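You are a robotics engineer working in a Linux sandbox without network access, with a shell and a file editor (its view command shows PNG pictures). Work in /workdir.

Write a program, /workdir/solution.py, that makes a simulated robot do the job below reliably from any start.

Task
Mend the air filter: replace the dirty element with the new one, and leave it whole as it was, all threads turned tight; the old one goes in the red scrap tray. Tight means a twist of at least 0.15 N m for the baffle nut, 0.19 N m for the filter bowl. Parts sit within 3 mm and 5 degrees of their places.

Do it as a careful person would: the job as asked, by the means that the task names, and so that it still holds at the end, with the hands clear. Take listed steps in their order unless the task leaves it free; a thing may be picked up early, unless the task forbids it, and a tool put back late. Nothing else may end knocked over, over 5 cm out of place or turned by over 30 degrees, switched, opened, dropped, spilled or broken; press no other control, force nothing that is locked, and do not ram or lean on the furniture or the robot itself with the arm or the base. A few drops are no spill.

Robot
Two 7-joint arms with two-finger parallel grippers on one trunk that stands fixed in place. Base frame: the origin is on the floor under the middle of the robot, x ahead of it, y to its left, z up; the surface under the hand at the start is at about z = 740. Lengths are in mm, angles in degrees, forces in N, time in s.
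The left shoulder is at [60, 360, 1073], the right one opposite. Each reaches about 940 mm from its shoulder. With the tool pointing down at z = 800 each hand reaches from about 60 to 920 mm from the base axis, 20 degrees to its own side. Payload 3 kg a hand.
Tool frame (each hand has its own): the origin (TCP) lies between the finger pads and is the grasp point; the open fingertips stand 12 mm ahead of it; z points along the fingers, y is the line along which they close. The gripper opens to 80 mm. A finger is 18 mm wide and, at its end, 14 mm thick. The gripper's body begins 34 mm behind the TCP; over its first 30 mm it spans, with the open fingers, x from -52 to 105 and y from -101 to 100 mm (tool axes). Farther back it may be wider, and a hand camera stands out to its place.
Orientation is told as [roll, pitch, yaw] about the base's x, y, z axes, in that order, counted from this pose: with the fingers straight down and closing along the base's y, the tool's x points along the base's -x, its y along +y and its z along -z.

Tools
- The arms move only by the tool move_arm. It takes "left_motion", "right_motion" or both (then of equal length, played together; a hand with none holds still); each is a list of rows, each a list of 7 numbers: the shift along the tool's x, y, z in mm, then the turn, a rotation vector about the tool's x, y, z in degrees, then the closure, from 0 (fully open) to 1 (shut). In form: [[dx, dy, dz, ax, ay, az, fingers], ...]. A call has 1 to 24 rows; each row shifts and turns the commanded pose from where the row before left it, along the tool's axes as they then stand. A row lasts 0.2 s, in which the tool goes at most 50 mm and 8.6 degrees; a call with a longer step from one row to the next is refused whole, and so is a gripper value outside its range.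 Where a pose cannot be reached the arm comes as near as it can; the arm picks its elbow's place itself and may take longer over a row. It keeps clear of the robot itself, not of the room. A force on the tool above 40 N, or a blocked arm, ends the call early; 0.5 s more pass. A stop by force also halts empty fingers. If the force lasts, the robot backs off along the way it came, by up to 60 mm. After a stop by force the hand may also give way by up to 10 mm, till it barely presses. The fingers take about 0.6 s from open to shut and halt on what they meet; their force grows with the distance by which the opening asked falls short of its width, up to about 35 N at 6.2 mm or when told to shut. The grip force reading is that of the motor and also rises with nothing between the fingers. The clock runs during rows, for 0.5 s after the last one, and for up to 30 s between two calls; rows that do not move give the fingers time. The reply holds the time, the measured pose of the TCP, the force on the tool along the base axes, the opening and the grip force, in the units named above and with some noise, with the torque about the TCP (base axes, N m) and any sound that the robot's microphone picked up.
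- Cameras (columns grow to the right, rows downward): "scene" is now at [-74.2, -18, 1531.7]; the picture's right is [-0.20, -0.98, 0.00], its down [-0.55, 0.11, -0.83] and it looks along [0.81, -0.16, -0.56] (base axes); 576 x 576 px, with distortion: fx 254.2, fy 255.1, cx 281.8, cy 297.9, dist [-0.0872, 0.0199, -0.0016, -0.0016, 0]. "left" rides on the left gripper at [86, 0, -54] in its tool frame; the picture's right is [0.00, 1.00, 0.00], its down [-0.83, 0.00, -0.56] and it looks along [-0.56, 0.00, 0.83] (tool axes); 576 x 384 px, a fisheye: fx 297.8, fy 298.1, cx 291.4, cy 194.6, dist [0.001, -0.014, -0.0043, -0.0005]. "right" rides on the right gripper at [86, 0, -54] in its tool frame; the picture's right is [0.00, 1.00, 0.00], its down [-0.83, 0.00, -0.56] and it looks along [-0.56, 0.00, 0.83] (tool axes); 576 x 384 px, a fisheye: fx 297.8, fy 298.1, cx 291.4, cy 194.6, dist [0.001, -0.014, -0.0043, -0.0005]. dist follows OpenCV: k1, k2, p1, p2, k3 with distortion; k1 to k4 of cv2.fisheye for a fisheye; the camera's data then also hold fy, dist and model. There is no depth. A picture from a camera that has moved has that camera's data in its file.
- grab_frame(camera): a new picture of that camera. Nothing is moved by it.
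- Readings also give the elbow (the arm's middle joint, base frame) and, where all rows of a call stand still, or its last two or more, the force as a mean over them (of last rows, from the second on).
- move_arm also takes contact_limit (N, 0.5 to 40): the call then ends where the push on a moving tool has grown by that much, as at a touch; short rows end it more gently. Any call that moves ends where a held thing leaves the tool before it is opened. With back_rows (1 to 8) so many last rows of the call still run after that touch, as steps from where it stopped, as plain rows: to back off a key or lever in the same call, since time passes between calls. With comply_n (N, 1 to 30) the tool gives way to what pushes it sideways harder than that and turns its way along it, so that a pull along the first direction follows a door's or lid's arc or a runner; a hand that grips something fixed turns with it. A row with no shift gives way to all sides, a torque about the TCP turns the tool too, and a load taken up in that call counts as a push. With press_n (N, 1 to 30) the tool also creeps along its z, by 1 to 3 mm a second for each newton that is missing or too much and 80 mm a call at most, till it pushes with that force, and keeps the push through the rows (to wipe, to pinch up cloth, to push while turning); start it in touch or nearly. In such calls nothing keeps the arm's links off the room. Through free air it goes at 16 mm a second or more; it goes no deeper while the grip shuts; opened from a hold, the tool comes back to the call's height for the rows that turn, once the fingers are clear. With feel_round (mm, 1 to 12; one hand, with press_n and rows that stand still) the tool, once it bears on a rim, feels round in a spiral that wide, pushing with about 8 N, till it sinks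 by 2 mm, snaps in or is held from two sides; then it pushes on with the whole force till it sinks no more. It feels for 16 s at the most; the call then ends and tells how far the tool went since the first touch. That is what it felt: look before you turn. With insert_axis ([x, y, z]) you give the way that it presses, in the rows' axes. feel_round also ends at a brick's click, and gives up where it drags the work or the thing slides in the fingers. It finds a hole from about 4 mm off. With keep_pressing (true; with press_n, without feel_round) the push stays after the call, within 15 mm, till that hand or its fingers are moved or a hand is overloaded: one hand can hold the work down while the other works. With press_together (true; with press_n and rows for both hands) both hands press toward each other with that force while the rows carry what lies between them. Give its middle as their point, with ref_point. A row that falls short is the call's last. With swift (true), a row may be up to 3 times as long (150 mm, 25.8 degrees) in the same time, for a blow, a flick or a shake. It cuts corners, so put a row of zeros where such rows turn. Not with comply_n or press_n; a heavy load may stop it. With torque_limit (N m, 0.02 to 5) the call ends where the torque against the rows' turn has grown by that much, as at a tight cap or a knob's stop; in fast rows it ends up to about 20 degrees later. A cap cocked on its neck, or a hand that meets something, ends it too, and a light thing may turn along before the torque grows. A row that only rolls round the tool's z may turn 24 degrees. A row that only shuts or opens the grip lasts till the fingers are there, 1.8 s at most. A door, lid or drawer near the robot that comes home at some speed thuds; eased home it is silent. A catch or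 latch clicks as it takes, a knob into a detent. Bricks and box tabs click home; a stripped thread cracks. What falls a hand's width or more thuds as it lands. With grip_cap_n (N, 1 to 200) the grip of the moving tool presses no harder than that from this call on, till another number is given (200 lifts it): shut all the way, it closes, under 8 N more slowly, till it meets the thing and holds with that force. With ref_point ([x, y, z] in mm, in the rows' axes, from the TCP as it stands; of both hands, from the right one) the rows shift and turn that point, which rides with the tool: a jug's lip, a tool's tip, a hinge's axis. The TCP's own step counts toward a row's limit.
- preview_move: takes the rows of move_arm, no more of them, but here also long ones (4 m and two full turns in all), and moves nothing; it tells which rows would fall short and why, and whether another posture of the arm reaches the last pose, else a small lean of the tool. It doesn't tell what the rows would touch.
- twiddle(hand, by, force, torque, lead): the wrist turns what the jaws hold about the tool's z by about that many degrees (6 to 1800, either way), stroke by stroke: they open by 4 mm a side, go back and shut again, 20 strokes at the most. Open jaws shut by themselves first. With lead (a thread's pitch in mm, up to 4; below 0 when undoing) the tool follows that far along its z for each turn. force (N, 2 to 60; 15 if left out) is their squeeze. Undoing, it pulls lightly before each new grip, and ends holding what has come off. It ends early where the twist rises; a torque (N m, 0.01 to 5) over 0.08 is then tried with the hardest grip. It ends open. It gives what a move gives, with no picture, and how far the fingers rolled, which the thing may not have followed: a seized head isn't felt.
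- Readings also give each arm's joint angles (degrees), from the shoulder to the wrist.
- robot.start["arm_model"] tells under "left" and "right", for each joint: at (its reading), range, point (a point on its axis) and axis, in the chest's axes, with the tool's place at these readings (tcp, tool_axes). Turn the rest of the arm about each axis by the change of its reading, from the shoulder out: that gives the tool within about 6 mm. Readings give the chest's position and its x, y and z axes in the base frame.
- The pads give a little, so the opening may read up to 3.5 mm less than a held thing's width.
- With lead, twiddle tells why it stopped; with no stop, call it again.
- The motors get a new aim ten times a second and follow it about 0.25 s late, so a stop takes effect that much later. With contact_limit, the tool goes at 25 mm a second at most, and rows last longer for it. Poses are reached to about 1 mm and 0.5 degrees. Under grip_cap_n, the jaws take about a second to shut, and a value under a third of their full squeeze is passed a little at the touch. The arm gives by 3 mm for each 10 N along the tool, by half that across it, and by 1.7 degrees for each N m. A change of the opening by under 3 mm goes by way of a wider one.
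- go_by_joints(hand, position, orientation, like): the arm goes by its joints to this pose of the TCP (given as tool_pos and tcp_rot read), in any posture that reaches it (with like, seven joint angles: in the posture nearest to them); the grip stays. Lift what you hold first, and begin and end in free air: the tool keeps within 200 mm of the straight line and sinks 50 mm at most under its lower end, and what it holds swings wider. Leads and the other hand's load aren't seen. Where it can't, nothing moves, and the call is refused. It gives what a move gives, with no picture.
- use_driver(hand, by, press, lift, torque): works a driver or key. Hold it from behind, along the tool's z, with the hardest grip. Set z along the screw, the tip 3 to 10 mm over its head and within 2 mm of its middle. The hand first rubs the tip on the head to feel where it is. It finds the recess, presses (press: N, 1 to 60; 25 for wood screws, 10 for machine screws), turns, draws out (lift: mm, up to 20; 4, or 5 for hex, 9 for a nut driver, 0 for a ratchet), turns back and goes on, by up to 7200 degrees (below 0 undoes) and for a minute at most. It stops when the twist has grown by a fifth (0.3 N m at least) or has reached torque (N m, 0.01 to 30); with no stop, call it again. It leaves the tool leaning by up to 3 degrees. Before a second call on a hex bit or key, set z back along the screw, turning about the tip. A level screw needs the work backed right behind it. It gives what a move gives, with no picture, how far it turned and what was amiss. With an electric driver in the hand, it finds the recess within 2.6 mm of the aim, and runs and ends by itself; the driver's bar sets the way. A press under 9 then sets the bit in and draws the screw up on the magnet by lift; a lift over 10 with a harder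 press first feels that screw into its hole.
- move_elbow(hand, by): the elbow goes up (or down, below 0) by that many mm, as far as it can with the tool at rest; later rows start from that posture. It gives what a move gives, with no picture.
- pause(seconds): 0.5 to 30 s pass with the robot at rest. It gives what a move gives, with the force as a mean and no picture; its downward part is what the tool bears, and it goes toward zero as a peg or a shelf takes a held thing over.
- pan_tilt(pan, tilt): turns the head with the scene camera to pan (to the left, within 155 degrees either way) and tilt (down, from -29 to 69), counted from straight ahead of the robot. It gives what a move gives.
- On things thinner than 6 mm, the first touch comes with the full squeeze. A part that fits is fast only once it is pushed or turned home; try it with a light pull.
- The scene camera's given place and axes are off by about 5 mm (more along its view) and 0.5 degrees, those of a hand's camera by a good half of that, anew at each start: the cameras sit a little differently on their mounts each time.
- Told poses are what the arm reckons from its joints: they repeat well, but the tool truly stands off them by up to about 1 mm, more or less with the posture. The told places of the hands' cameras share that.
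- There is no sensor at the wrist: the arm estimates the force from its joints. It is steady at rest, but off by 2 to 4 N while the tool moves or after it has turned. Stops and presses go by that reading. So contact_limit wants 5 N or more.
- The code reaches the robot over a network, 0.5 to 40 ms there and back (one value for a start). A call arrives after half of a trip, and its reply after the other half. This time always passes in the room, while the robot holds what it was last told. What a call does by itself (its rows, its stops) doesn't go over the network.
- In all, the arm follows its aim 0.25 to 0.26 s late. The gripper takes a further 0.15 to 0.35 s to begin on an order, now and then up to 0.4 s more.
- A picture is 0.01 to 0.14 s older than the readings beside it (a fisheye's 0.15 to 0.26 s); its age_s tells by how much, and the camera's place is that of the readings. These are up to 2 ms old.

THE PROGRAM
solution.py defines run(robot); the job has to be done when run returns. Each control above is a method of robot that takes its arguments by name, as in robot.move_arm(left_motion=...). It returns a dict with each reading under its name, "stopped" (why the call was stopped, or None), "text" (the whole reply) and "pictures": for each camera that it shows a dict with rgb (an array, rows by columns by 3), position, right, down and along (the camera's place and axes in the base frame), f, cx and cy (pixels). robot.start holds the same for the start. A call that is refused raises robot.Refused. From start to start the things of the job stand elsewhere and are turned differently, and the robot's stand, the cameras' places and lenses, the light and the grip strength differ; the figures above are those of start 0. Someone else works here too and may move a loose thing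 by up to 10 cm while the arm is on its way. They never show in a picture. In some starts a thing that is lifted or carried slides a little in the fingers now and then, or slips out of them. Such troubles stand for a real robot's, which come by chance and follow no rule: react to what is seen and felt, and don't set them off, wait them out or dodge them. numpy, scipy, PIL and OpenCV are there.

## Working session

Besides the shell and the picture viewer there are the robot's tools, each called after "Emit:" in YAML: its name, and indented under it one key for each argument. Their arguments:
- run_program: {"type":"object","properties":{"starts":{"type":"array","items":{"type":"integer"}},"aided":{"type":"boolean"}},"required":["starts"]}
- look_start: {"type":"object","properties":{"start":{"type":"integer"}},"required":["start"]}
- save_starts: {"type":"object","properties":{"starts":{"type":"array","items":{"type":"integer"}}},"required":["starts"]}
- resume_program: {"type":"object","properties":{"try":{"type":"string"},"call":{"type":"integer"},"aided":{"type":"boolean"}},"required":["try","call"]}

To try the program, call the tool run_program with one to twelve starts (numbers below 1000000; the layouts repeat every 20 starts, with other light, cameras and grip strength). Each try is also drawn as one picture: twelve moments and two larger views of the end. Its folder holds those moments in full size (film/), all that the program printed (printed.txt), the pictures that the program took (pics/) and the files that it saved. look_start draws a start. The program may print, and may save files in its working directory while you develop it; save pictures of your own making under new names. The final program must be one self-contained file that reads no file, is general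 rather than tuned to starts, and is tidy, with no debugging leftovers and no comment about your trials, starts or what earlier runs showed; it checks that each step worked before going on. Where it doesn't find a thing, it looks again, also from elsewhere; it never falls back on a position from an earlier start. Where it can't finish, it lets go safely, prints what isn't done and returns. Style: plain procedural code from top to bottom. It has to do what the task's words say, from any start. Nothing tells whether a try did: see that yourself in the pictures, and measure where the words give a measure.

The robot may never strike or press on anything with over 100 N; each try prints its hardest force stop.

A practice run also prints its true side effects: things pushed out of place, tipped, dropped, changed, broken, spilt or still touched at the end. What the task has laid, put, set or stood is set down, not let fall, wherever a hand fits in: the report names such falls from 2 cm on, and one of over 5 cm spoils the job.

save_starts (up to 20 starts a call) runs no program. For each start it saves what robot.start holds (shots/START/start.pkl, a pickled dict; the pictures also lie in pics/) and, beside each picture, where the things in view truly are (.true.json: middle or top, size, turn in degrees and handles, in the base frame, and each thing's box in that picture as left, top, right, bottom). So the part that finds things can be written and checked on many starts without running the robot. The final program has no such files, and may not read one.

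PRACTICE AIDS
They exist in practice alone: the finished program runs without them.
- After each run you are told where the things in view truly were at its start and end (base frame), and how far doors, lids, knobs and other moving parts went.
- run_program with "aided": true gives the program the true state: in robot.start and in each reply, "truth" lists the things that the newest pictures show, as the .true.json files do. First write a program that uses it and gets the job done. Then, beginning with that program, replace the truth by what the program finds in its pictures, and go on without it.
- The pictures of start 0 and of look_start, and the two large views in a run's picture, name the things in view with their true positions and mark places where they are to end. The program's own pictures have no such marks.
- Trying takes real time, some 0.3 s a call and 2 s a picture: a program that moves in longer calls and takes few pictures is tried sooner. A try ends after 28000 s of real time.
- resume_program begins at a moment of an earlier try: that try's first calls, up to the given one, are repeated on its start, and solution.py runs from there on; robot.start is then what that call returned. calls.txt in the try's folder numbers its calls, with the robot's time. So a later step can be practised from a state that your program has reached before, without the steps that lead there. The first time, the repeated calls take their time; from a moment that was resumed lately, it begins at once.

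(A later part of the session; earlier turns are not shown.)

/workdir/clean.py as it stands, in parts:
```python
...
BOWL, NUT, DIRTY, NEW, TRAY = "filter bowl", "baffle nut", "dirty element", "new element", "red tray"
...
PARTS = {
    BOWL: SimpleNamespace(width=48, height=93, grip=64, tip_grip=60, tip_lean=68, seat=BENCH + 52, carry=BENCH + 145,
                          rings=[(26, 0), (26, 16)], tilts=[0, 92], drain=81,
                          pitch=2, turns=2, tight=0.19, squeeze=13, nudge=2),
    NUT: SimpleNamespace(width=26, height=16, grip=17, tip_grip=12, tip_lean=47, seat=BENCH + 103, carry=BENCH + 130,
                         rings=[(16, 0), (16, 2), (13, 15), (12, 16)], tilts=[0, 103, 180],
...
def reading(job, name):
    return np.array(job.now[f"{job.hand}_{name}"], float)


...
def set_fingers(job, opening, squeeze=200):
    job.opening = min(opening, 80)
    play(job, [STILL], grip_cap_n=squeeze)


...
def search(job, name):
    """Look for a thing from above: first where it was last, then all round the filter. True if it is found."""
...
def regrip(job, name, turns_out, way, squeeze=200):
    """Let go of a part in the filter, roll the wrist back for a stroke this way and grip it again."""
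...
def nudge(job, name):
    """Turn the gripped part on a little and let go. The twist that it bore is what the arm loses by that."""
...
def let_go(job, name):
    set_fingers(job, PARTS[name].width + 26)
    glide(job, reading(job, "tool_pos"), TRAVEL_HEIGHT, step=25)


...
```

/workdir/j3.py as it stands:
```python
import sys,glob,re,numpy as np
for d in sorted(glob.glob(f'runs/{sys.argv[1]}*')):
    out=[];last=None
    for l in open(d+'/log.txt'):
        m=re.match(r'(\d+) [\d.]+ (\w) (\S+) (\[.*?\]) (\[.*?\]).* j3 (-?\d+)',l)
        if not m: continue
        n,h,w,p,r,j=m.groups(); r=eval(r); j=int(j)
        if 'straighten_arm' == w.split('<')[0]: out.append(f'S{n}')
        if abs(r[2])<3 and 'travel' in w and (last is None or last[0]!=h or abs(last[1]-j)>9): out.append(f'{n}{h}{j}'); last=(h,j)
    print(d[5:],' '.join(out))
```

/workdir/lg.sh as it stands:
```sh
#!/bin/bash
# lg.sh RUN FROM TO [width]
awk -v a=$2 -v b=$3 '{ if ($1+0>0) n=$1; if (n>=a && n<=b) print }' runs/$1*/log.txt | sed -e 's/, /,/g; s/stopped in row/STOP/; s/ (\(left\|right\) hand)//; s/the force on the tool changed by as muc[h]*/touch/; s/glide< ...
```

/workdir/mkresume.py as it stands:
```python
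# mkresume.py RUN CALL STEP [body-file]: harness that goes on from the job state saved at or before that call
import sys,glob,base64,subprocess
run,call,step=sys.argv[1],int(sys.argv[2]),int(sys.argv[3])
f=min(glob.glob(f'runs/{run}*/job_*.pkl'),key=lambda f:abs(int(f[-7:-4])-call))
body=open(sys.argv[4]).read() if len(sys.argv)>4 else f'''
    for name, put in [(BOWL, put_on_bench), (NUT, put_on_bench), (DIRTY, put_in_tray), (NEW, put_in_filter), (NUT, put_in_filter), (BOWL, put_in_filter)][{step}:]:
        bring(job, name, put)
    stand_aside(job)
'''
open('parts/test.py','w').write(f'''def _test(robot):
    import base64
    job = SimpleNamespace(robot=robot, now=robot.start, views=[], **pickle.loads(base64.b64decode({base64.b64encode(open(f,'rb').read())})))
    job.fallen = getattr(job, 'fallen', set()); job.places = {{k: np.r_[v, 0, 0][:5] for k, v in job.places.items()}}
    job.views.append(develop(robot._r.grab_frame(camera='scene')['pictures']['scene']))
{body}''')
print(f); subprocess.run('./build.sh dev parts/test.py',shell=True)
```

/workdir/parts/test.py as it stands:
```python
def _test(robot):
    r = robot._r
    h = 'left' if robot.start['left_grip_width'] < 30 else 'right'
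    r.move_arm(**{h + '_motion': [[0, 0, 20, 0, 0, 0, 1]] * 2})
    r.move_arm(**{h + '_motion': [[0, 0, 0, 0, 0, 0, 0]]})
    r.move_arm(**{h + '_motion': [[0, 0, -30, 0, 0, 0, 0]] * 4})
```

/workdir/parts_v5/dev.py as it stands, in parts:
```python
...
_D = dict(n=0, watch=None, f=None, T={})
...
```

Emit:
run_program:
  starts: [101,104,120,126,128,130,133,134,135,137]
  aided: true

```text
start 101: the program ran to its end; ended at 553 s after 366 calls; force stops 0; side effects: none; picture: runs/052_start101/film.png
truly, at the start (base frame, mm): new element middle [600.0, 409.0, 758.0], turned -154.0 degrees; baffle nut middle [653.0, 60.0, 851.0], turned -90.0 degrees; filter bowl middle [653.0, 60.0, 839.0], turned -90.0 degrees; dirty element middle [653.0, 60.0, 825.0], turned -90.0 degrees; red scrap tray top [665.0, -178.0, 745.0], turned -123.0 degrees; white spares tray middle [638.0, 262.0, 747.0], turned -64.0 degrees; red scrap tray middle [665.0, -178.0, 752.0], turned -123.0 degrees; filter head middle [653.0, 60.0, 795.0], turned -90.0 degrees; orange t-shirt middle [652.0, 591.0, 780.0], its own corners (two of the hem, then the upper outer ends) [[696.0, 532.0, 745.0], [648.0, 568.0, 745.0], [659.0, 690.0, 745.0], [735.0, 552.0, 745.0]], the middle of its top edge [645.0, 616.0, 801.0], 17% lying open; shirt basket middle [650.0, 595.0, 765.0], turned -90.0 degrees
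truly, at the end (base frame, mm): new element middle [651.0, 58.0, 825.0], turned 156.0 degrees; baffle nut middle [650.0, 58.0, 851.0], turned -92.0 degrees; filter bowl middle [650.0, 58.0, 839.0], turned -59.0 degrees; dirty element middle [665.0, -178.0, 763.0], turned -90.0 degrees; red scrap tray top [665.0, -178.0, 745.0], turned -123.0 degrees; blue t-shirt middle [652.0, -469.0, 780.0], its own corners (two of the hem, then the upper outer ends) [[696.0, -528.0, 745.0], [648.0, -492.0, 745.0], [659.0, -370.0, 745.0], [735.0, -508.0, 745.0]], the middle of its top edge [645.0, -444.0, 801.0], 17% lying open; orange t-shirt middle [652.0, 591.0, 780.0], its own corners (two of the hem, then the upper outer ends) [[696.0, 532.0, 745.0], [648.0, 568.0, 745.0], [659.0, 690.0, 745.0], [735.0, 552.0, 745.0]], the middle of its top edge [645.0, 616.0, 801.0], 17% lying open; shirt basket middle [650.0, -465.0, 765.0], turned -90.0 degrees; shirt basket middle [650.0, 595.0, 765.0], turned -90.0 degrees; white spares tray middle [638.0, 262.0, 747.0], turned -64.0 degrees
The baffle nut is tight, at about 0.33 N m.
The filter bowl is tight, at about 0.30 N m.
The air filter is mended.

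start 104: the program ran to its end; ended at 519 s after 344 calls; force stops 0; side effects: none; picture: runs/052_start104/film.png
truly, at the start (base frame, mm): new element middle [437.0, 86.0, 758.0], turned 17.0 degrees; baffle nut middle [603.0, -40.0, 851.0], turned -90.0 degrees; filter bowl middle [603.0, -40.0, 839.0], turned -90.0 degrees; dirty element middle [603.0, -40.0, 825.0], turned -90.0 degrees; red scrap tray top [606.0, -305.0, 745.0], turned -80.0 degrees; red scrap tray middle [606.0, -305.0, 752.0], turned -80.0 degrees; white spares tray middle [613.0, 241.0, 747.0], turned -102.0 degrees; filter head middle [603.0, -40.0, 795.0], turned -90.0 degrees; orange t-shirt middle [602.0, 491.0, 780.0], its own corners (two of the hem, then the upper outer ends) [[646.0, 432.0, 745.0], [598.0, 468.0, 745.0], [609.0, 590.0, 745.0], [685.0, 452.0, 745.0]], the middle of its top edge [595.0, 516.0, 801.0], 17% lying open; leaflet middle [813.0, 12.0, 873.0], turned -87.0 degrees
truly, at the end (base frame, mm): new element middle [604.0, -39.0, 825.0], turned 17.0 degrees; baffle nut middle [603.0, -40.0, 851.0], turned 64.0 degrees; filter bowl middle [603.0, -40.0, 839.0], turned 93.0 degrees; dirty element middle [605.0, -305.0, 763.0], turned -90.0 degrees; red scrap tray top [606.0, -305.0, 745.0], turned -80.0 degrees; orange t-shirt middle [602.0, 491.0, 780.0], its own corners (two of the hem, then the upper outer ends) [[646.0, 432.0, 745.0], [598.0, 468.0, 745.0], [609.0, 590.0, 745.0], [685.0, 452.0, 745.0]], the middle of its top edge [595.0, 516.0, 801.0], 17% lying open; blue t-shirt middle [602.0, -569.0, 780.0], its own corners (two of the hem, then the upper outer ends) [[646.0, -628.0, 745.0], [598.0, -592.0, 745.0], [609.0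, -470.0, 745.0], [685.0, -608.0, 745.0]], the middle of its top edge [595.0, -544.0, 801.0], 17% lying open; shirt basket middle [600.0, 495.0, 765.0], turned -90.0 degrees; shirt basket middle [600.0, -565.0, 765.0], turned -90.0 degrees; red scrap tray middle [606.0, -305.0, 752.0], turned -80.0 degrees; white spares tray middle [613.0, 241.0, 747.0], turned -102.0 degrees
The baffle nut is tight, at about 0.30 N m.
The filter bowl is tight, at about 0.29 N m.
The air filter is mended.

start 120: the program ran to its end; ended at 521 s after 334 calls; force stops 1, the hardest at 40 N; side effects: none; picture: runs/052_start120/film.png
truly, at the start (base frame, mm): new element middle [623.0, 139.0, 758.0], turned -90.0 degrees; baffle nut middle [653.0, -40.0, 851.0], turned -90.0 degrees; filter bowl middle [653.0, -40.0, 839.0], turned -90.0 degrees; dirty element middle [653.0, -40.0, 825.0], turned -90.0 degrees; red scrap tray top [626.0, -281.0, 745.0], turned -70.0 degrees; white spares tray middle [631.0, 248.0, 747.0], turned -87.0 degrees; red scrap tray middle [626.0, -281.0, 752.0], turned -70.0 degrees; filter head middle [653.0, -40.0, 795.0], turned -90.0 degrees; leaflet middle [888.0, 11.0, 873.0], turned -89.0 degrees; orange t-shirt middle [652.0, 491.0, 780.0], its own corners (two of the hem, then the upper outer ends) [[696.0, 432.0, 745.0], [648.0, 468.0, 745.0], [658.0, 590.0, 745.0], [735.0, 453.0, 745.0]], the middle of its top edge [645.0, 516.0, 801.0], 17% lying open; shirt basket middle [650.0, 495.0, 765.0], turned -90.0 degrees
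truly, at the end (base frame, mm): new element middle [652.0, -42.0, 825.0], turned -90.0 degrees; baffle nut middle [651.0, -41.0, 851.0], turned 61.0 degrees; filter bowl middle [651.0, -41.0, 839.0], turned 92.0 degrees; dirty element middle [624.0, -281.0, 763.0], turned -90.0 degrees; red scrap tray top [626.0, -281.0, 745.0], turned -70.0 degrees; orange t-shirt middle [652.0, 491.0, 780.0], its own corners (two of the hem, then the upper outer ends) [[696.0, 432.0, 745.0], [648.0, 468.0, 745.0], [658.0, 590.0, 745.0], [735.0, 453.0, 745.0]], the middle of its top edge [645.0, 516.0, 801.0], 17% lying open; blue t-shirt middle [652.0, -569.0, 780.0], its own corners (two of the hem, then the upper outer ends) [[697.0, -628.0, 745.0], [648.0, -592.0, 745.0], [659.0, -470.0, 745.0], [735.0, -607.0, 745.0]], the middle of its top edge [645.0, -544.0, 801.0], 17% lying open; shirt basket middle [650.0, 495.0, 765.0], turned -90.0 degrees; shirt basket middle [650.0, -565.0, 765.0], turned -90.0 degrees; red scrap tray middle [626.0, -281.0, 752.0], turned -70.0 degrees; white spares tray middle [631.0, 248.0, 747.0], turned -87.0 degrees
The baffle nut is tight, at about 0.34 N m.
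The filter bowl is tight, at about 0.33 N m.
The air filter is mended.

start 126: the program ran to its end; ended at 551 s after 358 calls; force stops 0; side effects: none; picture: runs/052_start126/film.png
truly, at the start (base frame, mm): new element middle [517.0, 157.0, 758.0], turned 9.0 degrees; baffle nut middle [603.0, 60.0, 851.0], turned -90.0 degrees; filter bowl middle [603.0, 60.0, 839.0], turned -90.0 degrees; dirty element middle [603.0, 60.0, 825.0], turned -90.0 degrees; red scrap tray top [570.0, -193.0, 745.0], turned -89.0 degrees; white spares tray middle [622.0, 321.0, 747.0], turned -90.0 degrees; red scrap tray middle [570.0, -193.0, 752.0], turned -89.0 degrees; filter head middle [603.0, 60.0, 795.0], turned -90.0 degrees; leaflet middle [818.0, 118.0, 873.0], turned -93.0 degrees
truly, at the end (base frame, mm): new element middle [602.0, 60.0, 825.0], turned 7.0 degrees; baffle nut middle [601.0, 60.0, 851.0], turned 80.0 degrees; filter bowl middle [601.0, 60.0, 839.0], turned 108.0 degrees; dirty element middle [569.0, -192.0, 763.0], turned -90.0 degrees; red scrap tray top [570.0, -193.0, 745.0], turned -89.0 degrees; blue t-shirt middle [602.0, -469.0, 780.0], its own corners (two of the hem, then the upper outer ends) [[646.0, -528.0, 745.0], [598.0, -492.0, 745.0], [609.0, -370.0, 745.0], [685.0, -508.0, 745.0]], the middle of its top edge [595.0, -444.0, 801.0], 17% lying open; orange t-shirt middle [602.0, 591.0, 780.0], its own corners (two of the hem, then the upper outer ends) [[646.0, 532.0, 745.0], [598.0, 568.0, 745.0], [609.0, 690.0, 745.0], [685.0, 552.0, 745.0]], the middle of its top edge [595.0, 616.0, 801.0], 17% lying open; shirt basket middle [600.0, -465.0, 765.0], turned -90.0 degrees; shirt basket middle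 [600.0, 595.0, 765.0], turned -90.0 degrees; white spares tray middle [622.0, 321.0, 747.0], turned -90.0 degrees; red scrap tray middle [570.0, -193.0, 752.0], turned -89.0 degrees
The baffle nut is tight, at about 0.38 N m.
The filter bowl is tight, at about 0.33 N m.
The air filter is mended.

start 128: the program ran to its end; ended at 571 s after 369 calls; force stops 0; side effects: none; picture: runs/052_start128/film.png
truly, at the start (base frame, mm): new element middle [699.0, 128.0, 758.0], turned 136.0 degrees; baffle nut middle [703.0, 10.0, 851.0], turned -90.0 degrees; filter bowl middle [703.0, 10.0, 839.0], turned -90.0 degrees; dirty element middle [703.0, 10.0, 825.0], turned -90.0 degrees; red scrap tray top [722.0, -262.0, 745.0], turned -72.0 degrees; white spares tray middle [678.0, 273.0, 747.0], turned -79.0 degrees; filter head middle [703.0, 10.0, 795.0], turned -90.0 degrees; red scrap tray middle [722.0, -262.0, 752.0], turned -72.0 degrees; orange t-shirt middle [701.0, 542.0, 780.0], its own corners (two of the hem, then the upper outer ends) [[746.0, 482.0, 745.0], [698.0, 518.0, 745.0], [708.0, 640.0, 745.0], [785.0, 503.0, 745.0]], the middle of its top edge [695.0, 566.0, 801.0], 17% lying open; shirt basket middle [700.0, 545.0, 765.0], turned -90.0 degrees; blue t-shirt middle [702.0, -518.0, 780.0], its own corners (two of the hem, then the upper outer ends) [[747.0, -578.0, 745.0], [698.0, -542.0, 745.0], [709.0, -420.0, 745.0], [785.0, -557.0, 745.0]], the middle of its top edge [695.0, -494.0, 801.0], 17% lying open; leaflet middle [933.0, 70.0, 873.0], turned -82.0 degrees; shirt basket middle [700.0, -515.0, 765.0], turned -90.0 degrees
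truly, at the end (base frame, mm): new element middle [703.0, 10.0, 825.0], turned -144.0 degrees; baffle nut middle [703.0, 11.0, 851.0], turned -95.0 degrees; filter bowl middle [703.0, 11.0, 839.0], turned -16.0 degrees; dirty element middle [721.0, -261.0, 763.0], turned -90.0 degrees; red scrap tray top [722.0, -262.0, 745.0], turned -72.0 degrees; orange t-shirt middle [701.0, 542.0, 780.0], its own corners (two of the hem, then the upper outer ends) [[746.0, 482.0, 745.0], [698.0, 518.0, 745.0], [708.0, 640.0, 745.0], [785.0, 503.0, 745.0]], the middle of its top edge [695.0, 566.0, 801.0], 17% lying open; blue t-shirt middle [702.0, -518.0, 780.0], its own corners (two of the hem, then the upper outer ends) [[747.0, -578.0, 745.0], [698.0, -542.0, 745.0], [709.0, -420.0, 745.0], [785.0, -557.0, 745.0]], the middle of its top edge [695.0, -494.0, 801.0], 17% lying open; shirt basket middle [700.0, -515.0, 765.0], turned -90.0 degrees; shirt basket middle [700.0, 545.0, 765.0], turned -90.0 degrees
Looking where the filter bowl has got to.
The baffle nut is tight, at about 0.27 N m.
The filter bowl is tight, at about 0.31 N m.
The air filter is mended.

start 130: the program ran to its end; ended at 553 s after 376 calls; force stops 0; side effects: none; picture: runs/052_start130/film.png
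truly, at the start (base frame, mm): new element middle [448.0, 116.0, 758.0], turned -115.0 degrees; baffle nut middle [603.0, -40.0, 851.0], turned -90.0 degrees; filter bowl middle [603.0, -40.0, 839.0], turned -90.0 degrees; dirty element middle [603.0, -40.0, 825.0], turned -90.0 degrees; red scrap tray top [579.0, -244.0, 745.0], turned -81.0 degrees; white spares tray middle [631.0, 219.0, 747.0], turned -86.0 degrees; red scrap tray middle [579.0, -244.0, 752.0], turned -81.0 degrees; orange t-shirt middle [602.0, 491.0, 780.0], its own corners (two of the hem, then the upper outer ends) [[646.0, 432.0, 745.0], [598.0, 468.0, 745.0], [609.0, 590.0, 745.0], [685.0, 452.0, 745.0]], the middle of its top edge [595.0, 516.0, 801.0], 17% lying open; shirt basket middle [600.0, 495.0, 765.0], turned -90.0 degrees; filter head middle [603.0, -40.0, 795.0], turned -90.0 degrees; blue t-shirt middle [602.0, -569.0, 780.0], its own corners (two of the hem, then the upper outer ends) [[646.0, -628.0, 745.0], [598.0, -592.0, 745.0], [609.0, -470.0, 745.0], [685.0, -608.0, 745.0]], the middle of its top edge [595.0, -544.0, 801.0], 17% lying open; shirt basket middle [600.0, -565.0, 765.0], turned -90.0 degrees; leaflet middle [841.0, -99.0, 873.0], turned -85.0 degrees
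truly, at the end (base frame, mm): new element middle [603.0, -40.0, 825.0], turned -115.0 degrees; baffle nut middle [603.0, -40.0, 851.0], turned 68.0 degrees; filter bowl middle [603.0, -40.0, 839.0], turned 92.0 degrees; dirty element middle [578.0, -245.0, 763.0], turned -90.0 degrees; red scrap tray top [579.0, -244.0, 745.0], turned -81.0 degrees; orange t-shirt middle [602.0, 491.0, 780.0], its own corners (two of the hem, then the upper outer ends) [[646.0, 432.0, 745.0], [598.0, 468.0, 745.0], [609.0, 590.0, 745.0], [685.0, 452.0, 745.0]], the middle of its top edge [595.0, 516.0, 801.0], 17% lying open; blue t-shirt middle [602.0, -569.0, 780.0], its own corners (two of the hem, then the upper outer ends) [[646.0, -628.0, 745.0], [598.0, -592.0, 745.0], [609.0, -470.0, 745.0], [685.0, -608.0, 745.0]], the middle of its top edge [595.0, -544.0, 801.0], 17% lying open; shirt basket middle [600.0, 495.0, 765.0], turned -90.0 degrees; shirt basket middle [600.0, -565.0, 765.0], turned -90.0 degrees; red scrap tray middle [579.0, -244.0, 752.0], turned -81.0 degrees
The baffle nut is tight, at about 0.23 N m.
The filter bowl is tight, at about 0.33 N m.
The air filter is mended.

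start 133: the program ran to its end; ended at 532 s after 343 calls; force stops 0; side effects: none; picture: runs/052_start133/film.png
truly, at the start (base frame, mm): new element middle [490.0, 167.0, 758.0], turned -96.0 degrees; baffle nut middle [703.0, 10.0, 851.0], turned -90.0 degrees; filter bowl middle [703.0, 10.0, 839.0], turned -90.0 degrees; dirty element middle [703.0, 10.0, 825.0], turned -90.0 degrees; red scrap tray top [683.0, -213.0, 745.0], turned -64.0 degrees; red scrap tray middle [683.0, -213.0, 752.0], turned -64.0 degrees; white spares tray middle [752.0, 270.0, 747.0], turned -107.0 degrees; filter head middle [703.0, 10.0, 795.0], turned -90.0 degrees
truly, at the end (base frame, mm): new element middle [700.0, 9.0, 825.0], turned -96.0 degrees; baffle nut middle [701.0, 9.0, 851.0], turned 57.0 degrees; filter bowl middle [701.0, 9.0, 839.0], turned 93.0 degrees; dirty element middle [682.0, -213.0, 763.0], turned -90.0 degrees; red scrap tray top [683.0, -213.0, 745.0], turned -64.0 degrees; blue t-shirt middle [702.0, -519.0, 780.0], its own corners (two of the hem, then the upper outer ends) [[746.0, -578.0, 745.0], [698.0, -542.0, 745.0], [709.0, -420.0, 745.0], [785.0, -558.0, 745.0]], the middle of its top edge [695.0, -494.0, 801.0], 17% lying open; orange t-shirt middle [702.0, 541.0, 780.0], its own corners (two of the hem, then the upper outer ends) [[746.0, 482.0, 745.0], [698.0, 518.0, 745.0], [709.0, 640.0, 745.0], [785.0, 502.0, 745.0]], the middle of its top edge [695.0, 566.0, 801.0], 17% lying open; shirt basket middle [700.0, -515.0, 765.0], turned -90.0 degrees; shirt basket middle [700.0, 545.0, 765.0], turned -90.0 degrees
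The baffle nut is tight, at about 0.29 N m.
The filter bowl is tight, at about 0.31 N m.
The air filter is mended.

start 134: the program ran to its end; ended at 498 s after 333 calls; force stops 0; side effects: none; picture: runs/052_start134/film.png
truly, at the start (base frame, mm): new element middle [650.0, 49.0, 758.0], turned 118.0 degrees; baffle nut middle [653.0, -90.0, 851.0], turned -90.0 degrees; filter bowl middle [653.0, -90.0, 839.0], turned -90.0 degrees; dirty element middle [653.0, -90.0, 825.0], turned -90.0 degrees; red scrap tray top [605.0, -314.0, 745.0], turned -105.0 degrees; red scrap tray middle [605.0, -314.0, 752.0], turned -105.0 degrees; white spares tray middle [634.0, 183.0, 747.0], turned -81.0 degrees; filter head middle [653.0, -90.0, 795.0], turned -90.0 degrees; leaflet middle [863.0, -74.0, 873.0], turned -85.0 degrees; orange t-shirt middle [652.0, 441.0, 780.0], its own corners (two of the hem, then the upper outer ends) [[696.0, 382.0, 745.0], [648.0, 418.0, 745.0], [659.0, 540.0, 745.0], [735.0, 402.0, 745.0]], the middle of its top edge [645.0, 466.0, 801.0], 17% lying open; shirt basket middle [650.0, 445.0, 765.0], turned -90.0 degrees
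truly, at the end (base frame, mm): new element middle [651.0, -90.0, 825.0], turned 170.0 degrees; baffle nut middle [652.0, -89.0, 851.0], turned 66.0 degrees; filter bowl middle [652.0, -89.0, 839.0], turned 92.0 degrees; dirty element middle [604.0, -314.0, 763.0], turned -89.0 degrees; red scrap tray top [605.0, -314.0, 745.0], turned -105.0 degrees; orange t-shirt middle [652.0, 441.0, 780.0], its own corners (two of the hem, then the upper outer ends) [[696.0, 382.0, 745.0], [648.0, 418.0, 745.0], [659.0, 540.0, 745.0], [735.0, 402.0, 745.0]], the middle of its top edge [645.0, 466.0, 801.0], 17% lying open; shirt basket middle [650.0, 445.0, 765.0], turned -90.0 degrees; blue t-shirt middle [652.0, -619.0, 780.0], its own corners (two of the hem, then the upper outer ends) [[696.0, -678.0, 745.0], [648.0, -642.0, 745.0], [659.0, -520.0, 745.0], [735.0, -658.0, 745.0]], the middle of its top edge [645.0, -594.0, 801.0], 17% lying open; red scrap tray middle [605.0, -314.0, 752.0], turned -105.0 degrees; shirt basket middle [650.0, -615.0, 765.0], turned -90.0 degrees
The baffle nut is tight, at about 0.26 N m.
The filter bowl is tight, at about 0.23 N m.
The air filter is mended.

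start 135: the program ran to its end; ended at 504 s after 334 calls; force stops 0; side effects: none; picture: runs/052_start135/film.png
truly, at the start (base frame, mm): new element middle [523.0, 26.0, 758.0], turned 82.0 degrees; baffle nut middle [603.0, -90.0, 851.0], turned -90.0 degrees; filter bowl middle [603.0, -90.0, 839.0], turned -90.0 degrees; dirty element middle [603.0, -90.0, 825.0], turned -90.0 degrees; red scrap tray top [583.0, -372.0, 745.0], turned -78.0 degrees; white spares tray middle [580.0, 192.0, 747.0], turned -77.0 degrees; filter head middle [603.0, -90.0, 795.0], turned -90.0 degrees; red scrap tray middle [583.0, -372.0, 752.0], turned -78.0 degrees; leaflet middle [844.0, -109.0, 873.0], turned -89.0 degrees; orange t-shirt middle [602.0, 441.0, 780.0], its own corners (two of the hem, then the upper outer ends) [[646.0, 382.0, 745.0], [598.0, 418.0, 745.0], [608.0, 540.0, 745.0], [685.0, 403.0, 745.0]], the middle of its top edge [595.0, 466.0, 801.0], 17% lying open; blue t-shirt middle [602.0, -619.0, 780.0], its own corners (two of the hem, then the upper outer ends) [[647.0, -678.0, 745.0], [599.0, -642.0, 745.0], [609.0, -520.0, 745.0], [685.0, -657.0, 745.0]], the middle of its top edge [595.0, -594.0, 801.0], 17% lying open
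truly, at the end (base frame, mm): new element middle [603.0, -91.0, 825.0], turned 102.0 degrees; baffle nut middle [603.0, -90.0, 851.0], turned 60.0 degrees; filter bowl middle [603.0, -90.0, 839.0], turned 90.0 degrees; dirty element middle [583.0, -373.0, 763.0], turned -140.0 degrees; red scrap tray top [583.0, -372.0, 745.0], turned -78.0 degrees; orange t-shirt middle [602.0, 441.0, 780.0], its own corners (two of the hem, then the upper outer ends) [[646.0, 382.0, 745.0], [598.0, 418.0, 745.0], [608.0, 540.0, 745.0], [685.0, 403.0, 745.0]], the middle of its top edge [595.0, 466.0, 801.0], 17% lying open; blue t-shirt middle [602.0, -619.0, 780.0], its own corners (two of the hem, then the upper outer ends) [[647.0, -678.0, 745.0], [599.0, -642.0, 745.0], [609.0, -520.0, 745.0], [685.0, -657.0, 745.0]], the middle of its top edge [595.0, -594.0, 801.0], 17% lying open; shirt basket middle [600.0, 445.0, 765.0], turned -90.0 degrees; red scrap tray middle [583.0, -372.0, 752.0], turned -78.0 degrees; shirt basket middle [600.0, -615.0, 765.0], turned -90.0 degrees
The baffle nut is tight, at about 0.38 N m.
The filter bowl is tight, at about 0.32 N m.
The air filter is mended.

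start 137: the program ran to its end; ended at 519 s after 352 calls; force stops 0; side effects: none; picture: runs/052_start137/film.png
truly, at the start (base frame, mm): new element middle [666.0, 257.0, 763.0], turned -89.0 degrees; baffle nut middle [653.0, 10.0, 851.0], turned -90.0 degrees; filter bowl middle [653.0, 10.0, 839.0], turned -90.0 degrees; dirty element middle [653.0, 10.0, 825.0], turned -90.0 degrees; red scrap tray top [655.0, -206.0, 745.0], turned -83.0 degrees; red scrap tray middle [655.0, -206.0, 752.0], turned -83.0 degrees; filter head middle [653.0, 10.0, 795.0], turned -90.0 degrees; white spares tray middle [650.0, 222.0, 747.0], turned -76.0 degrees; blue t-shirt middle [652.0, -519.0, 780.0], its own corners (two of the hem, then the upper outer ends) [[697.0, -578.0, 745.0], [648.0, -542.0, 745.0], [659.0, -420.0, 745.0], [735.0, -557.0, 745.0]], the middle of its top edge [645.0, -494.0, 801.0], 17% lying open; shirt basket middle [650.0, -515.0, 765.0], turned -90.0 degrees; leaflet middle [867.0, 67.0, 873.0], turned -88.0 degrees
truly, at the end (base frame, mm): new element middle [653.0, 10.0, 825.0], turned -89.0 degrees; baffle nut middle [652.0, 10.0, 851.0], turned -96.0 degrees; filter bowl middle [652.0, 10.0, 839.0], turned -66.0 degrees; dirty element middle [655.0, -205.0, 763.0], turned -89.0 degrees; red scrap tray top [655.0, -206.0, 745.0], turned -83.0 degrees; blue t-shirt middle [652.0, -519.0, 780.0], its own corners (two of the hem, then the upper outer ends) [[697.0, -578.0, 745.0], [648.0, -542.0, 745.0], [659.0, -420.0, 745.0], [735.0, -557.0, 745.0]], the middle of its top edge [645.0, -494.0, 801.0], 17% lying open; orange t-shirt middle [651.0, 541.0, 780.0], its own corners (two of the hem, then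 the upper outer ends) [[696.0, 482.0, 745.0], [648.0, 518.0, 745.0], [658.0, 640.0, 745.0], [735.0, 503.0, 745.0]], the middle of its top edge [645.0, 566.0, 801.0], 17% lying open; shirt basket middle [650.0, -515.0, 765.0], turned -90.0 degrees; shirt basket middle [650.0, 545.0, 765.0], turned -90.0 degrees
The baffle nut is tight, at about 0.23 N m.
The filter bowl is tight, at about 0.31 N m.
The air filter is mended.
```

```bash
cd /workdir; python ev.py 052 | cut -c1-420; python j3.py 052; python tq.py 052 | cut -c1-200 | head -40; cat tq.py | head -20
```

```text
== runs/052_start101
1:head [653, 60, -90] glide<travel<stand | 4:+++search | 37:HAND r | 56:MOVED filhe [653,60,795][650,58,795] | 57:head [650, 58, -90] glide<lift | 144:+search | 166:MOVED newel [600,409,758][542,388,758] | 170:HAND l | 174:+search | 193:feel new [-2.1, 0.4, -31.9] | 362:+search
== runs/052_start104
1:head [603, -40, -90] glide<travel<stand | 4:+++++search | 43:HAND r | 148:+++search
== runs/052_start120
1:head [653, -40, -90] glide<travel<stand | 4:+++search | 37:HAND r | 142:+search | 244:STOP set_fingers<nudge<tighten baf 653,-40,851,69,0 | 330:+search
== runs/052_start126
1:head [603, 60, -90] glide<travel<stand | 5:+++++search | 44:HAND l | 150:+search | 156:MOVED newel [517,157,758][571,236,758] | 164:+search | 203:feel baf [-0.1, 0.0, -0.1] | 205:feel baf [-0.1, 0.0, 0.0] | 354:+search
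== runs/052_start128
1:head [703, 10, -90] glide<travel<stand | 4:+++search | 37:HAND r | 57:SLIP lift fil 703,10,843,-86,0 | 154:+search | 183:HAND l | 190:feel new [-3.1, -1.3, -31.7] | 192:feel new [0.3, 0.5, -0.1] | 365:+search
== runs/052_start130
1:head [603, -40, -90] glide<travel<stand | 4:+++search | 37:HAND r | 142:+++search
== runs/052_start133
1:head [703, 10, -90] glide<travel<stand | 4:+++search | 37:HAND r | 142:+search | 161:feel new [-1.7, -0.7, -31.9] | 182:MOVED filhe [703,10,796][700,9,795] | 183:head [700, 9, -90] comes_free<start_t | 339:+search
== runs/052_start134
1:head [653, -90, -90] glide<travel<stand | 4:+++search | 37:HAND r | 141:+++search
== runs/052_start135
1:head [603, -90, -90] glide<travel<stand | 4:+++search | 37:HAND r | 142:+++search
== runs/052_start137
1:head [653, 10, -90] glide<travel<stand | 4:+++search | 37:HAND r | 141:+search | 170:HAND l | 348:+search
052_start101 1r-20 2l7 8l-12 9r2 148r-17 149l13 172l-2 189l10 359l-19 360r5 366r-14
052_start104 1r-14 2l13 14l-14 15r2 123r22 137r7 152r24 337r14 341r3
052_start120 1r-14 2l7 8l-14 9r4 334r-13
052_start126 1r-17 2l-13 3r1 9r-18 10l10 16l20 124l10 358l-23
052_start128 1r-12 2l4 8l-12 9r4 158r-10 159l12 362l-22 363r6 369r-8
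052_start130 1r-11 2l18 8l-16 9r10 117r28 123r17 146r27 S369 369r0 376r-24
052_start133 1r-15 2l12 8l-16 9r4 343r-16
052_start134 1r-13 2l5 8l-16 9r3 116r13 142r2 156r15 327r5 333r-10
052_start135 1r-12 2l11 8l-21 9r0 15r11 117r22 131r4 157r17 164r27 175r17 328r4 334r-7
052_start137 1r-15 2l8 8l-12 9r6 145r-11 146l14 345l-20 346r10 352r-9
start101 b-13:10 b-4:10 b3:-2 b10:22 b16:32 b23:55 b24:22 b24:23 f-15:17 f-13:30 f-12:34 f-10:18 f-9:15 f-7:50 f-6:23 f-4:38
start104 b-8:-12 b-1:-2 b6:13 b12:16 b17:35 b18:13 b19:34 b20:44 b23:30 f-15:21 f-13:23 f-12:30 f-10:24 f-9:21 f-7:29 f-6:28 f-4:32
start120 b-8:-9 b-1:0 b5:10 b12:14 b16:33 b19:38 b21:22 b24:41 f-15:15 f-13:17 f-12:26 f-11:24 f-9:32 f-8:24 f-6:21 f-5:43
start126 b-8:-2 b-1:11 b6:17 b11:15 b16:26 b20:41 b22:60 b22:23 f-13:18 f-11:37 f-9:23 f-8:21 f-7:24 f-5:32 f-4:33 f-2:36
start128 b-9:-2 b-2:10 b4:29 b11:21 b17:35 b23:22 b26:34 b27:23 f-14:9 f-13:22 f-12:30 f-10:8 f-8:27 f-7:39 f-6:22 f-4:21 f-3:38
start130 b-6:1 b1:8 b8:3 b12:18 b13:9 b14:13 b14:19 b15:20 b15:16 b15:4 b16:18 b16:10 b16:18 b16:13 b16:17 b17:15 b17:23 b17:35 f-14:22 f-13:22 f-11:25 f-10:25 f-8:34 f-7:33 f-5:30 f-4:34
start133 b-8:-2 b-1:-6 b6:8 b12:4 b20:7 b26:26 b31:25 b35:30 b37:32 b37:27 f-13:16 f-11:20 f-9:27 f-8:25 f-7:33 f-5:31 f-4:28 f-3:36
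start134 b-7:-7 b0:10 b6:10 b11:25 b16:34 b18:32 b22:28 b22:11 f-13:29 f-12:29 f-10:18 f-9:30 f-8:18 f-6:34 f-5:25 f-4:23
start135 b-7:-1 b-1:-6 b6:18 b13:12 b19:29 b20:47 b20:23 b23:50 f-13:24 f-11:20 f-10:18 f-8:29 f-7:25 f-6:31 f-4:22 f-3:43
start137 b-8:-1 b-1:8 b5:28 b12:21 b17:14 b20:30 b21:33 b21:15 b21:23 f-14:16 f-12:31 f-11:31 f-9:17 f-8:27 f-6:33 f-5:23 f-3:36
import re,glob,sys
for d in sorted(glob.glob(f'runs/{sys.argv[1]}*')):
    A=open(d+'/log.txt').read().split('\n')
    out=[];y0={}
    for i,l in enumerate(A):
        y=re.search(r"\('(...)', \d+, -?\d+, \d+, (-?\d+)",l)
        if not y: continue
        if 'seek_seat' in l: y0[y[1]]=int(y[2])
        if l.split()[3].startswith('nudge') and i+1<len(A):
            t=lambda l:float(re.search(r'Tz (\S+)',l)[1])
            out.append(f"{y[1][0]}{(y0[y[1]]-int(y[2])+180)%360-180}:{100*(t(l)-t(A[i+1])):.0f}")
    print(d[9:],' '.join(out))
```

```bash
cd /workdir; ./lg.sh 052_start120 240 247 190; echo; grep 'tighten' runs/052_start130/log.txt | grep baf | sed -e 's/, /,/g' | cut -c1-170 | awk 'NR<8 || NR%3==2' | head -24; for s in 101 104 120 126 128 130 133 134 135 137; do grep ' nudge<' runs/052_start$s/log.txt | grep baf | tail -1 | sed -e 's/, /,/g' | cut -c1-170; done
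```

```text
240 382.8 r fing<nudge<tighten [651.9,-37.9,859.6] [0.1,-0.5,-175.3] F [1.2,2.2,-6.1] Tz 0.24 w 38.1 j7 -136.6 j3 38 ('baf',653,-40,851,73,0) (653,-40,-90) 
242 385.0 r fing<tighten<screw_on [652.0,-39.1,859.8] [0.1,-0.5,-175.3] F [-1.7,-3.4,-4.6] Tz 0.17 w 25.2 j7 -136.6 j3 38 ('baf',653,-40,851,73,0) (653,-40,-90) 
243 385.8 r nudge<tighten<screw_on [652.5,-39.2,859.8] [0.0,-0.6,178.1] F [0.9,-1.2,-5.7] Tz 0.49 w 25.2 j7 -130.8 j3 37 ('baf',653,-40,851,69,0) (653,-40,-90) 
244 387.6 r fing<nudge<tighten [652.5,-39.0,859.4] [-0.1,-0.4,178.1] F [1.0,2.1,-5.6] Tz 0.16 w 32.0 j7 -130.6 j3 37 ('baf',653,-40,851,69,0) (653,-40,-90) ['STOP 1: the force on the tool pa
246 389.8 r fing<tighten<screw_on [652.7,-39.3,859.6] [0.0,-0.3,178.0] F [2.4,3.7,-5.9] Tz 0.1 w 24.8 j7 -130.6 j3 37 ('baf',653,-40,851,69,0) (653,-40,-90) 
247 390.5 r nudge<tighten<screw_on [652.8,-39.4,859.7] [-0.1,-0.3,171.5] F [1.9,2.4,-6.6] Tz 0.6 w 25.2 j7 -124.6 j3 36 ('baf',653,-40,851,66,0) (653,-40,-90) 

223 359.8 r set_fingers<regrip<tighten [603.0,-40.6,859.7] [-0.1,0.0,-26.1] F [-0.1,0.4,-1.2] Tz -0.2 w 41.5 j7 63.5 j3 13 ('baf',603,-40,851,98,0) (603,-40,-90) 
224 362.5 r roll_to<regrip<tighten [603.1,-40.1,860.1] [0.2,-0.1,-137.0] F [0.9,1.4,-0.8] Tz -0.15 w 41.5 j7 -162.6 j3 56 ('baf',603,-40,851,98,0) (603,-40,-90) 
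225 363.3 r glide<regrip<tighten [603.3,-40.5,859.9] [0.1,-0.1,-137.6] F [1.3,1.1,0.6] Tz -0.15 w 41.5 j7 -162.1 j3 56 ('baf',603,-40,851,98,0) (603,-40,-90) 
226 364.9 r set_fingers<regrip<tighten [603.0,-39.9,860.1] [-0.2,-0.1,-137.5] F [0.4,2.5,-0.6] Tz -0.17 w 25.6 j7 -162.3 j3 56 ('baf',603,-40,851,98,0) (603,-40,-90) 
227 365.7 r nudge<tighten<screw_on [603.1,-39.9,860.1] [-0.1,0.0,-144.1] F [1.6,3.8,0.5] Tz -0.2 w 25.6 j7 -156.2 j3 55 ('baf',603,-40,851,91,0) (603,-40,-90) 
228 366.8 r set_fingers<nudge<tighten [603.1,-40.0,860.1] [-0.1,0.0,-144.6] F [1.3,1.0,-0.8] Tz -0.21 w 37.6 j7 -155.7 j3 55 ('baf',603,-40,851,91,0) (603,-40,-90) 
230 369.0 r set_fingers<tighten<screw_on [603.0,-39.9,860.1] [-0.1,0.0,-144.6] F [1.3,1.8,-0.3] Tz -0.21 w 25.6 j7 -155.7 j3 55 ('baf',603,-40,851,91,0) (603,-40,-90) 
231 369.7 r nudge<tighten<screw_on [603.1,-39.9,860.1] [-0.1,0.0,-151.3] F [0.5,0.1,-0.1] Tz -0.03 w 25.6 j7 -149.5 j3 54 ('baf',603,-40,851,84,0) (603,-40,-90) 
235 373.8 r nudge<tighten<screw_on [603.1,-39.9,860.1] [-0.2,0.0,-158.2] F [0.0,1.3,-0.3] Tz -0.11 w 25.6 j7 -143.2 j3 53 ('baf',603,-40,851,77,0) (603,-40,-90) 
239 377.9 r nudge<tighten<screw_on [603.2,-39.9,860.1] [-0.1,0.0,-165.2] F [1.5,-0.5,0.4] Tz 0.05 w 25.6 j7 -136.8 j3 52 ('baf',603,-40,851,73,0) (603,-40,-90) 
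243 382.2 r nudge<tighten<screw_on [603.1,-40.0,860.0] [-0.1,0.0,-172.0] F [2.6,2.5,0.3] Tz 0.01 w 25.6 j7 -130.5 j3 51 ('baf',603,-40,851,72,0) (603,-40,-90) 
247 386.5 r nudge<tighten<screw_on [603.3,-40.0,860.0] [-0.1,0.0,-179.0] F [2.0,1.7,-0.4] Tz -0.05 w 25.5 j7 -124.2 j3 49 ('baf',603,-40,851,71,0) (603,-40,-90) 
251 390.6 r nudge<tighten<screw_on [603.2,-40.1,860.0] [-0.1,0.0,173.8] F [3.3,1.4,0.3] Tz 0.12 w 25.5 j7 -117.6 j3 48 ('baf',603,-40,851,71,0) (603,-40,-90) 
255 394.6 r nudge<tighten<screw_on [603.3,-40.2,860.0] [0.0,0.1,166.9] F [5.4,1.6,0.5] Tz 0.02 w 25.6 j7 -111.2 j3 47 ('baf',603,-40,851,70,0) (603,-40,-90) 
259 398.7 r nudge<tighten<screw_on [603.2,-40.2,860.0] [0.0,-0.2,160.1] F [1.4,-0.4,0.5] Tz 0.03 w 25.7 j7 -105.3 j3 46 ('baf',603,-40,851,70,0) (603,-40,-90) 
263 402.8 r nudge<tighten<screw_on [603.1,-40.2,860.0] [0.1,-0.2,152.7] F [1.2,0.8,-0.9] Tz -0.06 w 25.6 j7 -97.9 j3 46 ('baf',603,-40,851,70,0) (603,-40,-90) 
267 407.1 r nudge<tighten<screw_on [603.7,-40.6,859.9] [0.0,-0.1,146.1] F [3.7,1.7,0.0] Tz 0.08 w 25.5 j7 -92.0 j3 45 ('baf',603,-40,851,69,0) (603,-40,-90) 
271 411.5 r nudge<tighten<screw_on [602.7,-40.3,859.7] [0.0,-0.1,138.9] F [0.1,1.4,0.2] Tz 0.02 w 25.5 j7 -85.4 j3 44 ('baf',603,-40,851,69,0) (603,-40,-90) 
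275 415.6 r nudge<tighten<screw_on [602.7,-40.3,859.5] [0.0,-0.1,132.1] F [-0.4,0.8,0.6] Tz 0.09 w 25.6 j7 -79.2 j3 42 ('baf',603,-40,851,69,0) (603,-40,-90) 
279 419.6 r nudge<tighten<screw_on [603.2,-40.6,859.6] [0.0,-0.2,125.0] F [1.0,2.1,0.0] Tz 0.02 w 25.6 j7 -72.9 j3 41 ('baf',603,-40,851,69,0) (603,-40,-90) 
283 423.8 r nudge<tighten<screw_on [603.0,-40.4,859.6] [0.1,-0.2,117.9] F [-1.9,0.0,-0.2] Tz -0.07 w 25.7 j7 -66.6 j3 40 ('baf',603,-40,851,69,0) (603,-40,-90) 
287 427.9 r nudge<tighten<screw_on [603.0,-40.5,859.5] [0.1,-0.2,110.9] F [2.1,2.0,0.7] Tz 0.02 w 25.6 j7 -60.3 j3 39 ('baf',603,-40,851,68,0) (603,-40,-90) 
291 432.0 r nudge<tighten<screw_on [603.0,-40.5,859.4] [0.2,-0.2,104.0] F [0.6,2.1,-0.4] Tz 0.19 w 25.5 j7 -54.1 j3 37 ('baf',603,-40,851,68,0) (603,-40,-90) 
295 436.3 r nudge<tighten<screw_on [602.9,-40.7,859.4] [0.2,-0.2,97.2] F [0.2,0.6,1.0] Tz 0.17 w 25.6 j7 -48.0 j3 36 ('baf',603,-40,851,68,0) (603,-40,-90) 
288 437.7 l nudge<tighten<screw_on [651.7,58.4,860.3] [0.0,0.1,-10.0] F [-5.2,0.5,-1.0] Tz 0.35 w 25.2 j7 21.1 j3 8 ('baf',650,59,851,-92,0) (650,59,-90) 
265 403.9 r nudge<tighten<screw_on [603.4,-40.1,860.2] [0.1,-0.2,157.2] F [3.1,-1.0,-3.9] Tz 0.13 w 25.4 j7 -106.0 j3 40 ('baf',603,-40,851,64,0) (603,-40,-90) 
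255 399.3 r nudge<tighten<screw_on [652.8,-39.6,859.7] [0.0,-0.7,157.8] F [1.0,2.7,-6.4] Tz 0.55 w 25.2 j7 -112.4 j3 34 ('baf',653,-40,851,61,0) (653,-40,-90) 
281 440.8 l nudge<tighten<screw_on [603.4,60.1,860.5] [-0.1,0.2,-12.7] F [-5.8,-0.5,-3.6] Tz 0.34 w 25.3 j7 20.5 j3 9 ('baf',603,60,851,81,0) (603,60,-90) 
287 450.4 l nudge<tighten<screw_on [703.1,10.7,860.4] [0.1,-0.1,-6.3] F [-3.4,-1.3,0.5] Tz 0.56 w 25.3 j7 25.0 j3 5 ('baf',703,10,851,-95,0) (703,10,-90) 
295 436.3 r nudge<tighten<screw_on [602.9,-40.7,859.4] [0.2,-0.2,97.2] F [0.2,0.6,1.0] Tz 0.17 w 25.6 j7 -48.0 j3 36 ('baf',603,-40,851,68,0) (603,-40,-90) 
264 413.9 r nudge<tighten<screw_on [703.0,7.4,860.6] [0.1,-0.2,143.1] F [0.8,-5.3,2.7] Tz 0.08 w 25.2 j7 -102.2 j3 25 ('baf',701,9,851,57,0) (701,9,-90) 
254 386.3 r nudge<tighten<screw_on [653.0,-90.0,859.5] [0.0,0.0,154.6] F [2.2,1.1,4.7] Tz 0.31 w 25.5 j7 -112.2 j3 34 ('baf',653,-90,851,65,0) (653,-90,-90) 
255 389.4 r nudge<tighten<screw_on [602.9,-90.0,859.8] [-0.1,0.0,158.1] F [-2.6,3.0,1.8] Tz 0.43 w 25.3 j7 -111.8 j3 38 ('baf',603,-90,851,60,0) (603,-90,-90) 
274 406.6 l nudge<tighten<screw_on [652.9,10.6,859.7] [0.2,-0.4,-19.9] F [-0.8,-4.2,1.9] Tz 0.32 w 25.4 j7 16.3 j3 10 ('baf',653,10,851,-96,0) (653,10,-90) 
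```

```bash
cd /workdir; cat > t22.py <<'E'
import re,glob,numpy as np
for d in sorted(glob.glob('runs/0[2-5]*')):
    try: A=open(d+'/log.txt').read().split('\n')
    except: continue
    T=[];W=[];Z=[]
    for i,l in enumerate(A):
        w=l.split()
        if len(w)>4 and w[3].startswith('nudge') and "'baf'" in l:
            t=lambda l:float(re.search(r'Tz (\S+)',l)[1])
            try: T.append(t(l)-t(A[i+1])); W.append(float(re.search(r' w (\S+)',l)[1])); Z.append(eval(re.search(r'\[.*?\]',l)[0])[2])
            except: pass
    if len(T)>6: print(d[5:].replace('start',''),len(T),'%.2f'%np.mean(T[4:]),'w%.2f'%np.mean(W),'z%.1f'%np.mean(Z),end=' | ')
E
python t22.py; echo; sed -n 226,228p runs/052_start130/calls.txt | cut -c1-300; grep -l twiddle runs/*/calls.txt | tr '\n' ' '
```

```text
032_35 11 0.19 w25.40 z860.7 | 032_41 7 0.30 w25.30 z860.3 | 032_43 9 0.21 w25.46 z861.1 | 032_48 14 0.19 w25.47 z860.5 | 039_20 8 0.35 w25.24 z859.7 | 039_49 8 0.25 w25.40 z860.1 | 039_56 10 0.22 w25.50 z860.4 | 039_66 9 0.26 w25.37 z860.4 | 039_68 12 0.19 w25.48 z860.3 | 039_70 8 0.27 w25.21 z859.7 | 039_73 13 0.19 w25.58 z860.2 | 039_74 10 0.21 w25.43 z860.3 | 039_75 8 0.29 w25.40 z860.0 | 039_77 8 0.33 w25.42 z859.9 | 039_78 9 0.20 w25.49 z860.1 | 042_104 8 0.25 w25.27 z859.9 | 042_109 10 0.21 w25.52 z860.8 | 052_101 8 0.33 w25.19 z860.3 | 052_104 9 0.31 w25.33 z860.0 | 052_120 8 0.33 w25.20 z859.7 | 052_126 8 0.38 w25.26 z860.3 | 052_128 8 0.29 w25.30 z860.5 | 052_130 18 0.16 w25.58 z859.8 | 052_133 10 0.25 w25.20 z860.9 | 052_134 8 0.26 w25.25 z859.5 | 052_135 8 0.37 w25.30 z859.9 | 052_137 9 0.23 w25.43 z859.7 | 
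226 364.9 s move_arm
227 365.7 s move_arm
228 366.8 s move_arm
runs/002_start0/calls.txt runs/003_start0/calls.txt 
```

```bash
cd /workdir; cat > body.txt <<'E'
    name = NUT; part = PARTS[NUT]
    def series(n):
        out = []
        for _ in range(n):
            set_fingers(job, 0); w, f = reading(job, 'grip_width'), reading(job, 'finger_force')
            t = nudge(job, name); out.append((int(_D['T'][NUT]['yaw']), int(100 * t)))
        print(part.grip, w, f, out, np.mean([o[1] for o in out]), _D['T']['filter head']['centre'], _D['T']['filter head']['yaw'])
    regrip(job, name, 0, 1); series(10)
    part.grip, part.width = 6, 31
    regrip(job, name, 0, 1); series(10)
    let_go(job, name)
E
python mkresume.py 052_start130 222 4 body.txt
```

```text
runs/052_start130/job_222.pkl
```

Emit:
resume_program:
  try: "052_start130"
  call: 222
  aided: true

```text
start 130: the program ran to its end; ended at 459 s after 91 calls; force stops 0; side effects: none; picture: runs/053_start130/film.png
truly, at the start (base frame, mm): new element middle [448.0, 116.0, 758.0], turned -115.0 degrees; baffle nut middle [603.0, -40.0, 851.0], turned -90.0 degrees; filter bowl middle [603.0, -40.0, 839.0], turned -90.0 degrees; dirty element middle [603.0, -40.0, 825.0], turned -90.0 degrees; red scrap tray top [579.0, -244.0, 745.0], turned -81.0 degrees; white spares tray middle [631.0, 219.0, 747.0], turned -86.0 degrees; red scrap tray middle [579.0, -244.0, 752.0], turned -81.0 degrees; orange t-shirt middle [602.0, 491.0, 780.0], its own corners (two of the hem, then the upper outer ends) [[646.0, 432.0, 745.0], [598.0, 468.0, 745.0], [609.0, 590.0, 745.0], [685.0, 452.0, 745.0]], the middle of its top edge [595.0, 516.0, 801.0], 17% lying open; shirt basket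 middle [600.0, 495.0, 765.0], turned -90.0 degrees; filter head middle [603.0, -40.0, 795.0], turned -90.0 degrees; blue t-shirt middle [602.0, -569.0, 780.0], its own corners (two of the hem, then the upper outer ends) [[646.0, -628.0, 745.0], [598.0, -592.0, 745.0], [609.0, -470.0, 745.0], [685.0, -608.0, 745.0]], the middle of its top edge [595.0, -544.0, 801.0], 17% lying open; shirt basket middle [600.0, -565.0, 765.0], turned -90.0 degrees; leaflet middle [841.0, -99.0, 873.0], turned -85.0 degrees
truly, at the end (base frame, mm): new element middle [604.0, -40.0, 825.0], turned -115.0 degrees; baffle nut middle [603.0, -40.0, 851.0], turned 66.0 degrees; filter bowl middle [442.0, -100.0, 786.0], turned -75.0 degrees; dirty element middle [578.0, -245.0, 763.0], turned -90.0 degrees; red scrap tray top [579.0, -244.0, 745.0], turned -81.0 degrees; filter head middle [603.0, -40.0, 795.0], turned -90.0 degrees; leaflet middle [841.0, -99.0, 873.0], turned -85.0 degrees; red scrap tray middle [579.0, -244.0, 752.0], turned -81.0 degrees; white spares tray middle [631.0, 219.0, 747.0], turned -86.0 degrees; orange t-shirt middle [602.0, 491.0, 780.0], its own corners (two of the hem, then the upper outer ends) [[646.0, 432.0, 745.0], [598.0, 468.0, 745.0], [609.0, 590.0, 745.0], [685.0, 452.0, 745.0]], the middle of its top edge [595.0, 516.0, 801.0], 17% lying open; shirt basket middle [600.0, 495.0, 765.0], turned -90.0 degrees
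17 25.7 23.0 [(91, 7), (84, 9), (77, 9), (73, 15), (71, 21), (71, 10), (71, 6), (70, 28), (70, 23), (70, 0)] 12.8 [603.0, -40.0, 795.0] -90.0
6 30.9 22.7 [(67, 16), (67, 6), (67, 13), (67, 22), (67, 24), (67, 31), (67, 25), (67, 18), (66, 21), (66, 12)] 18.8 [603.0, -40.0, 795.0] -90.0
```

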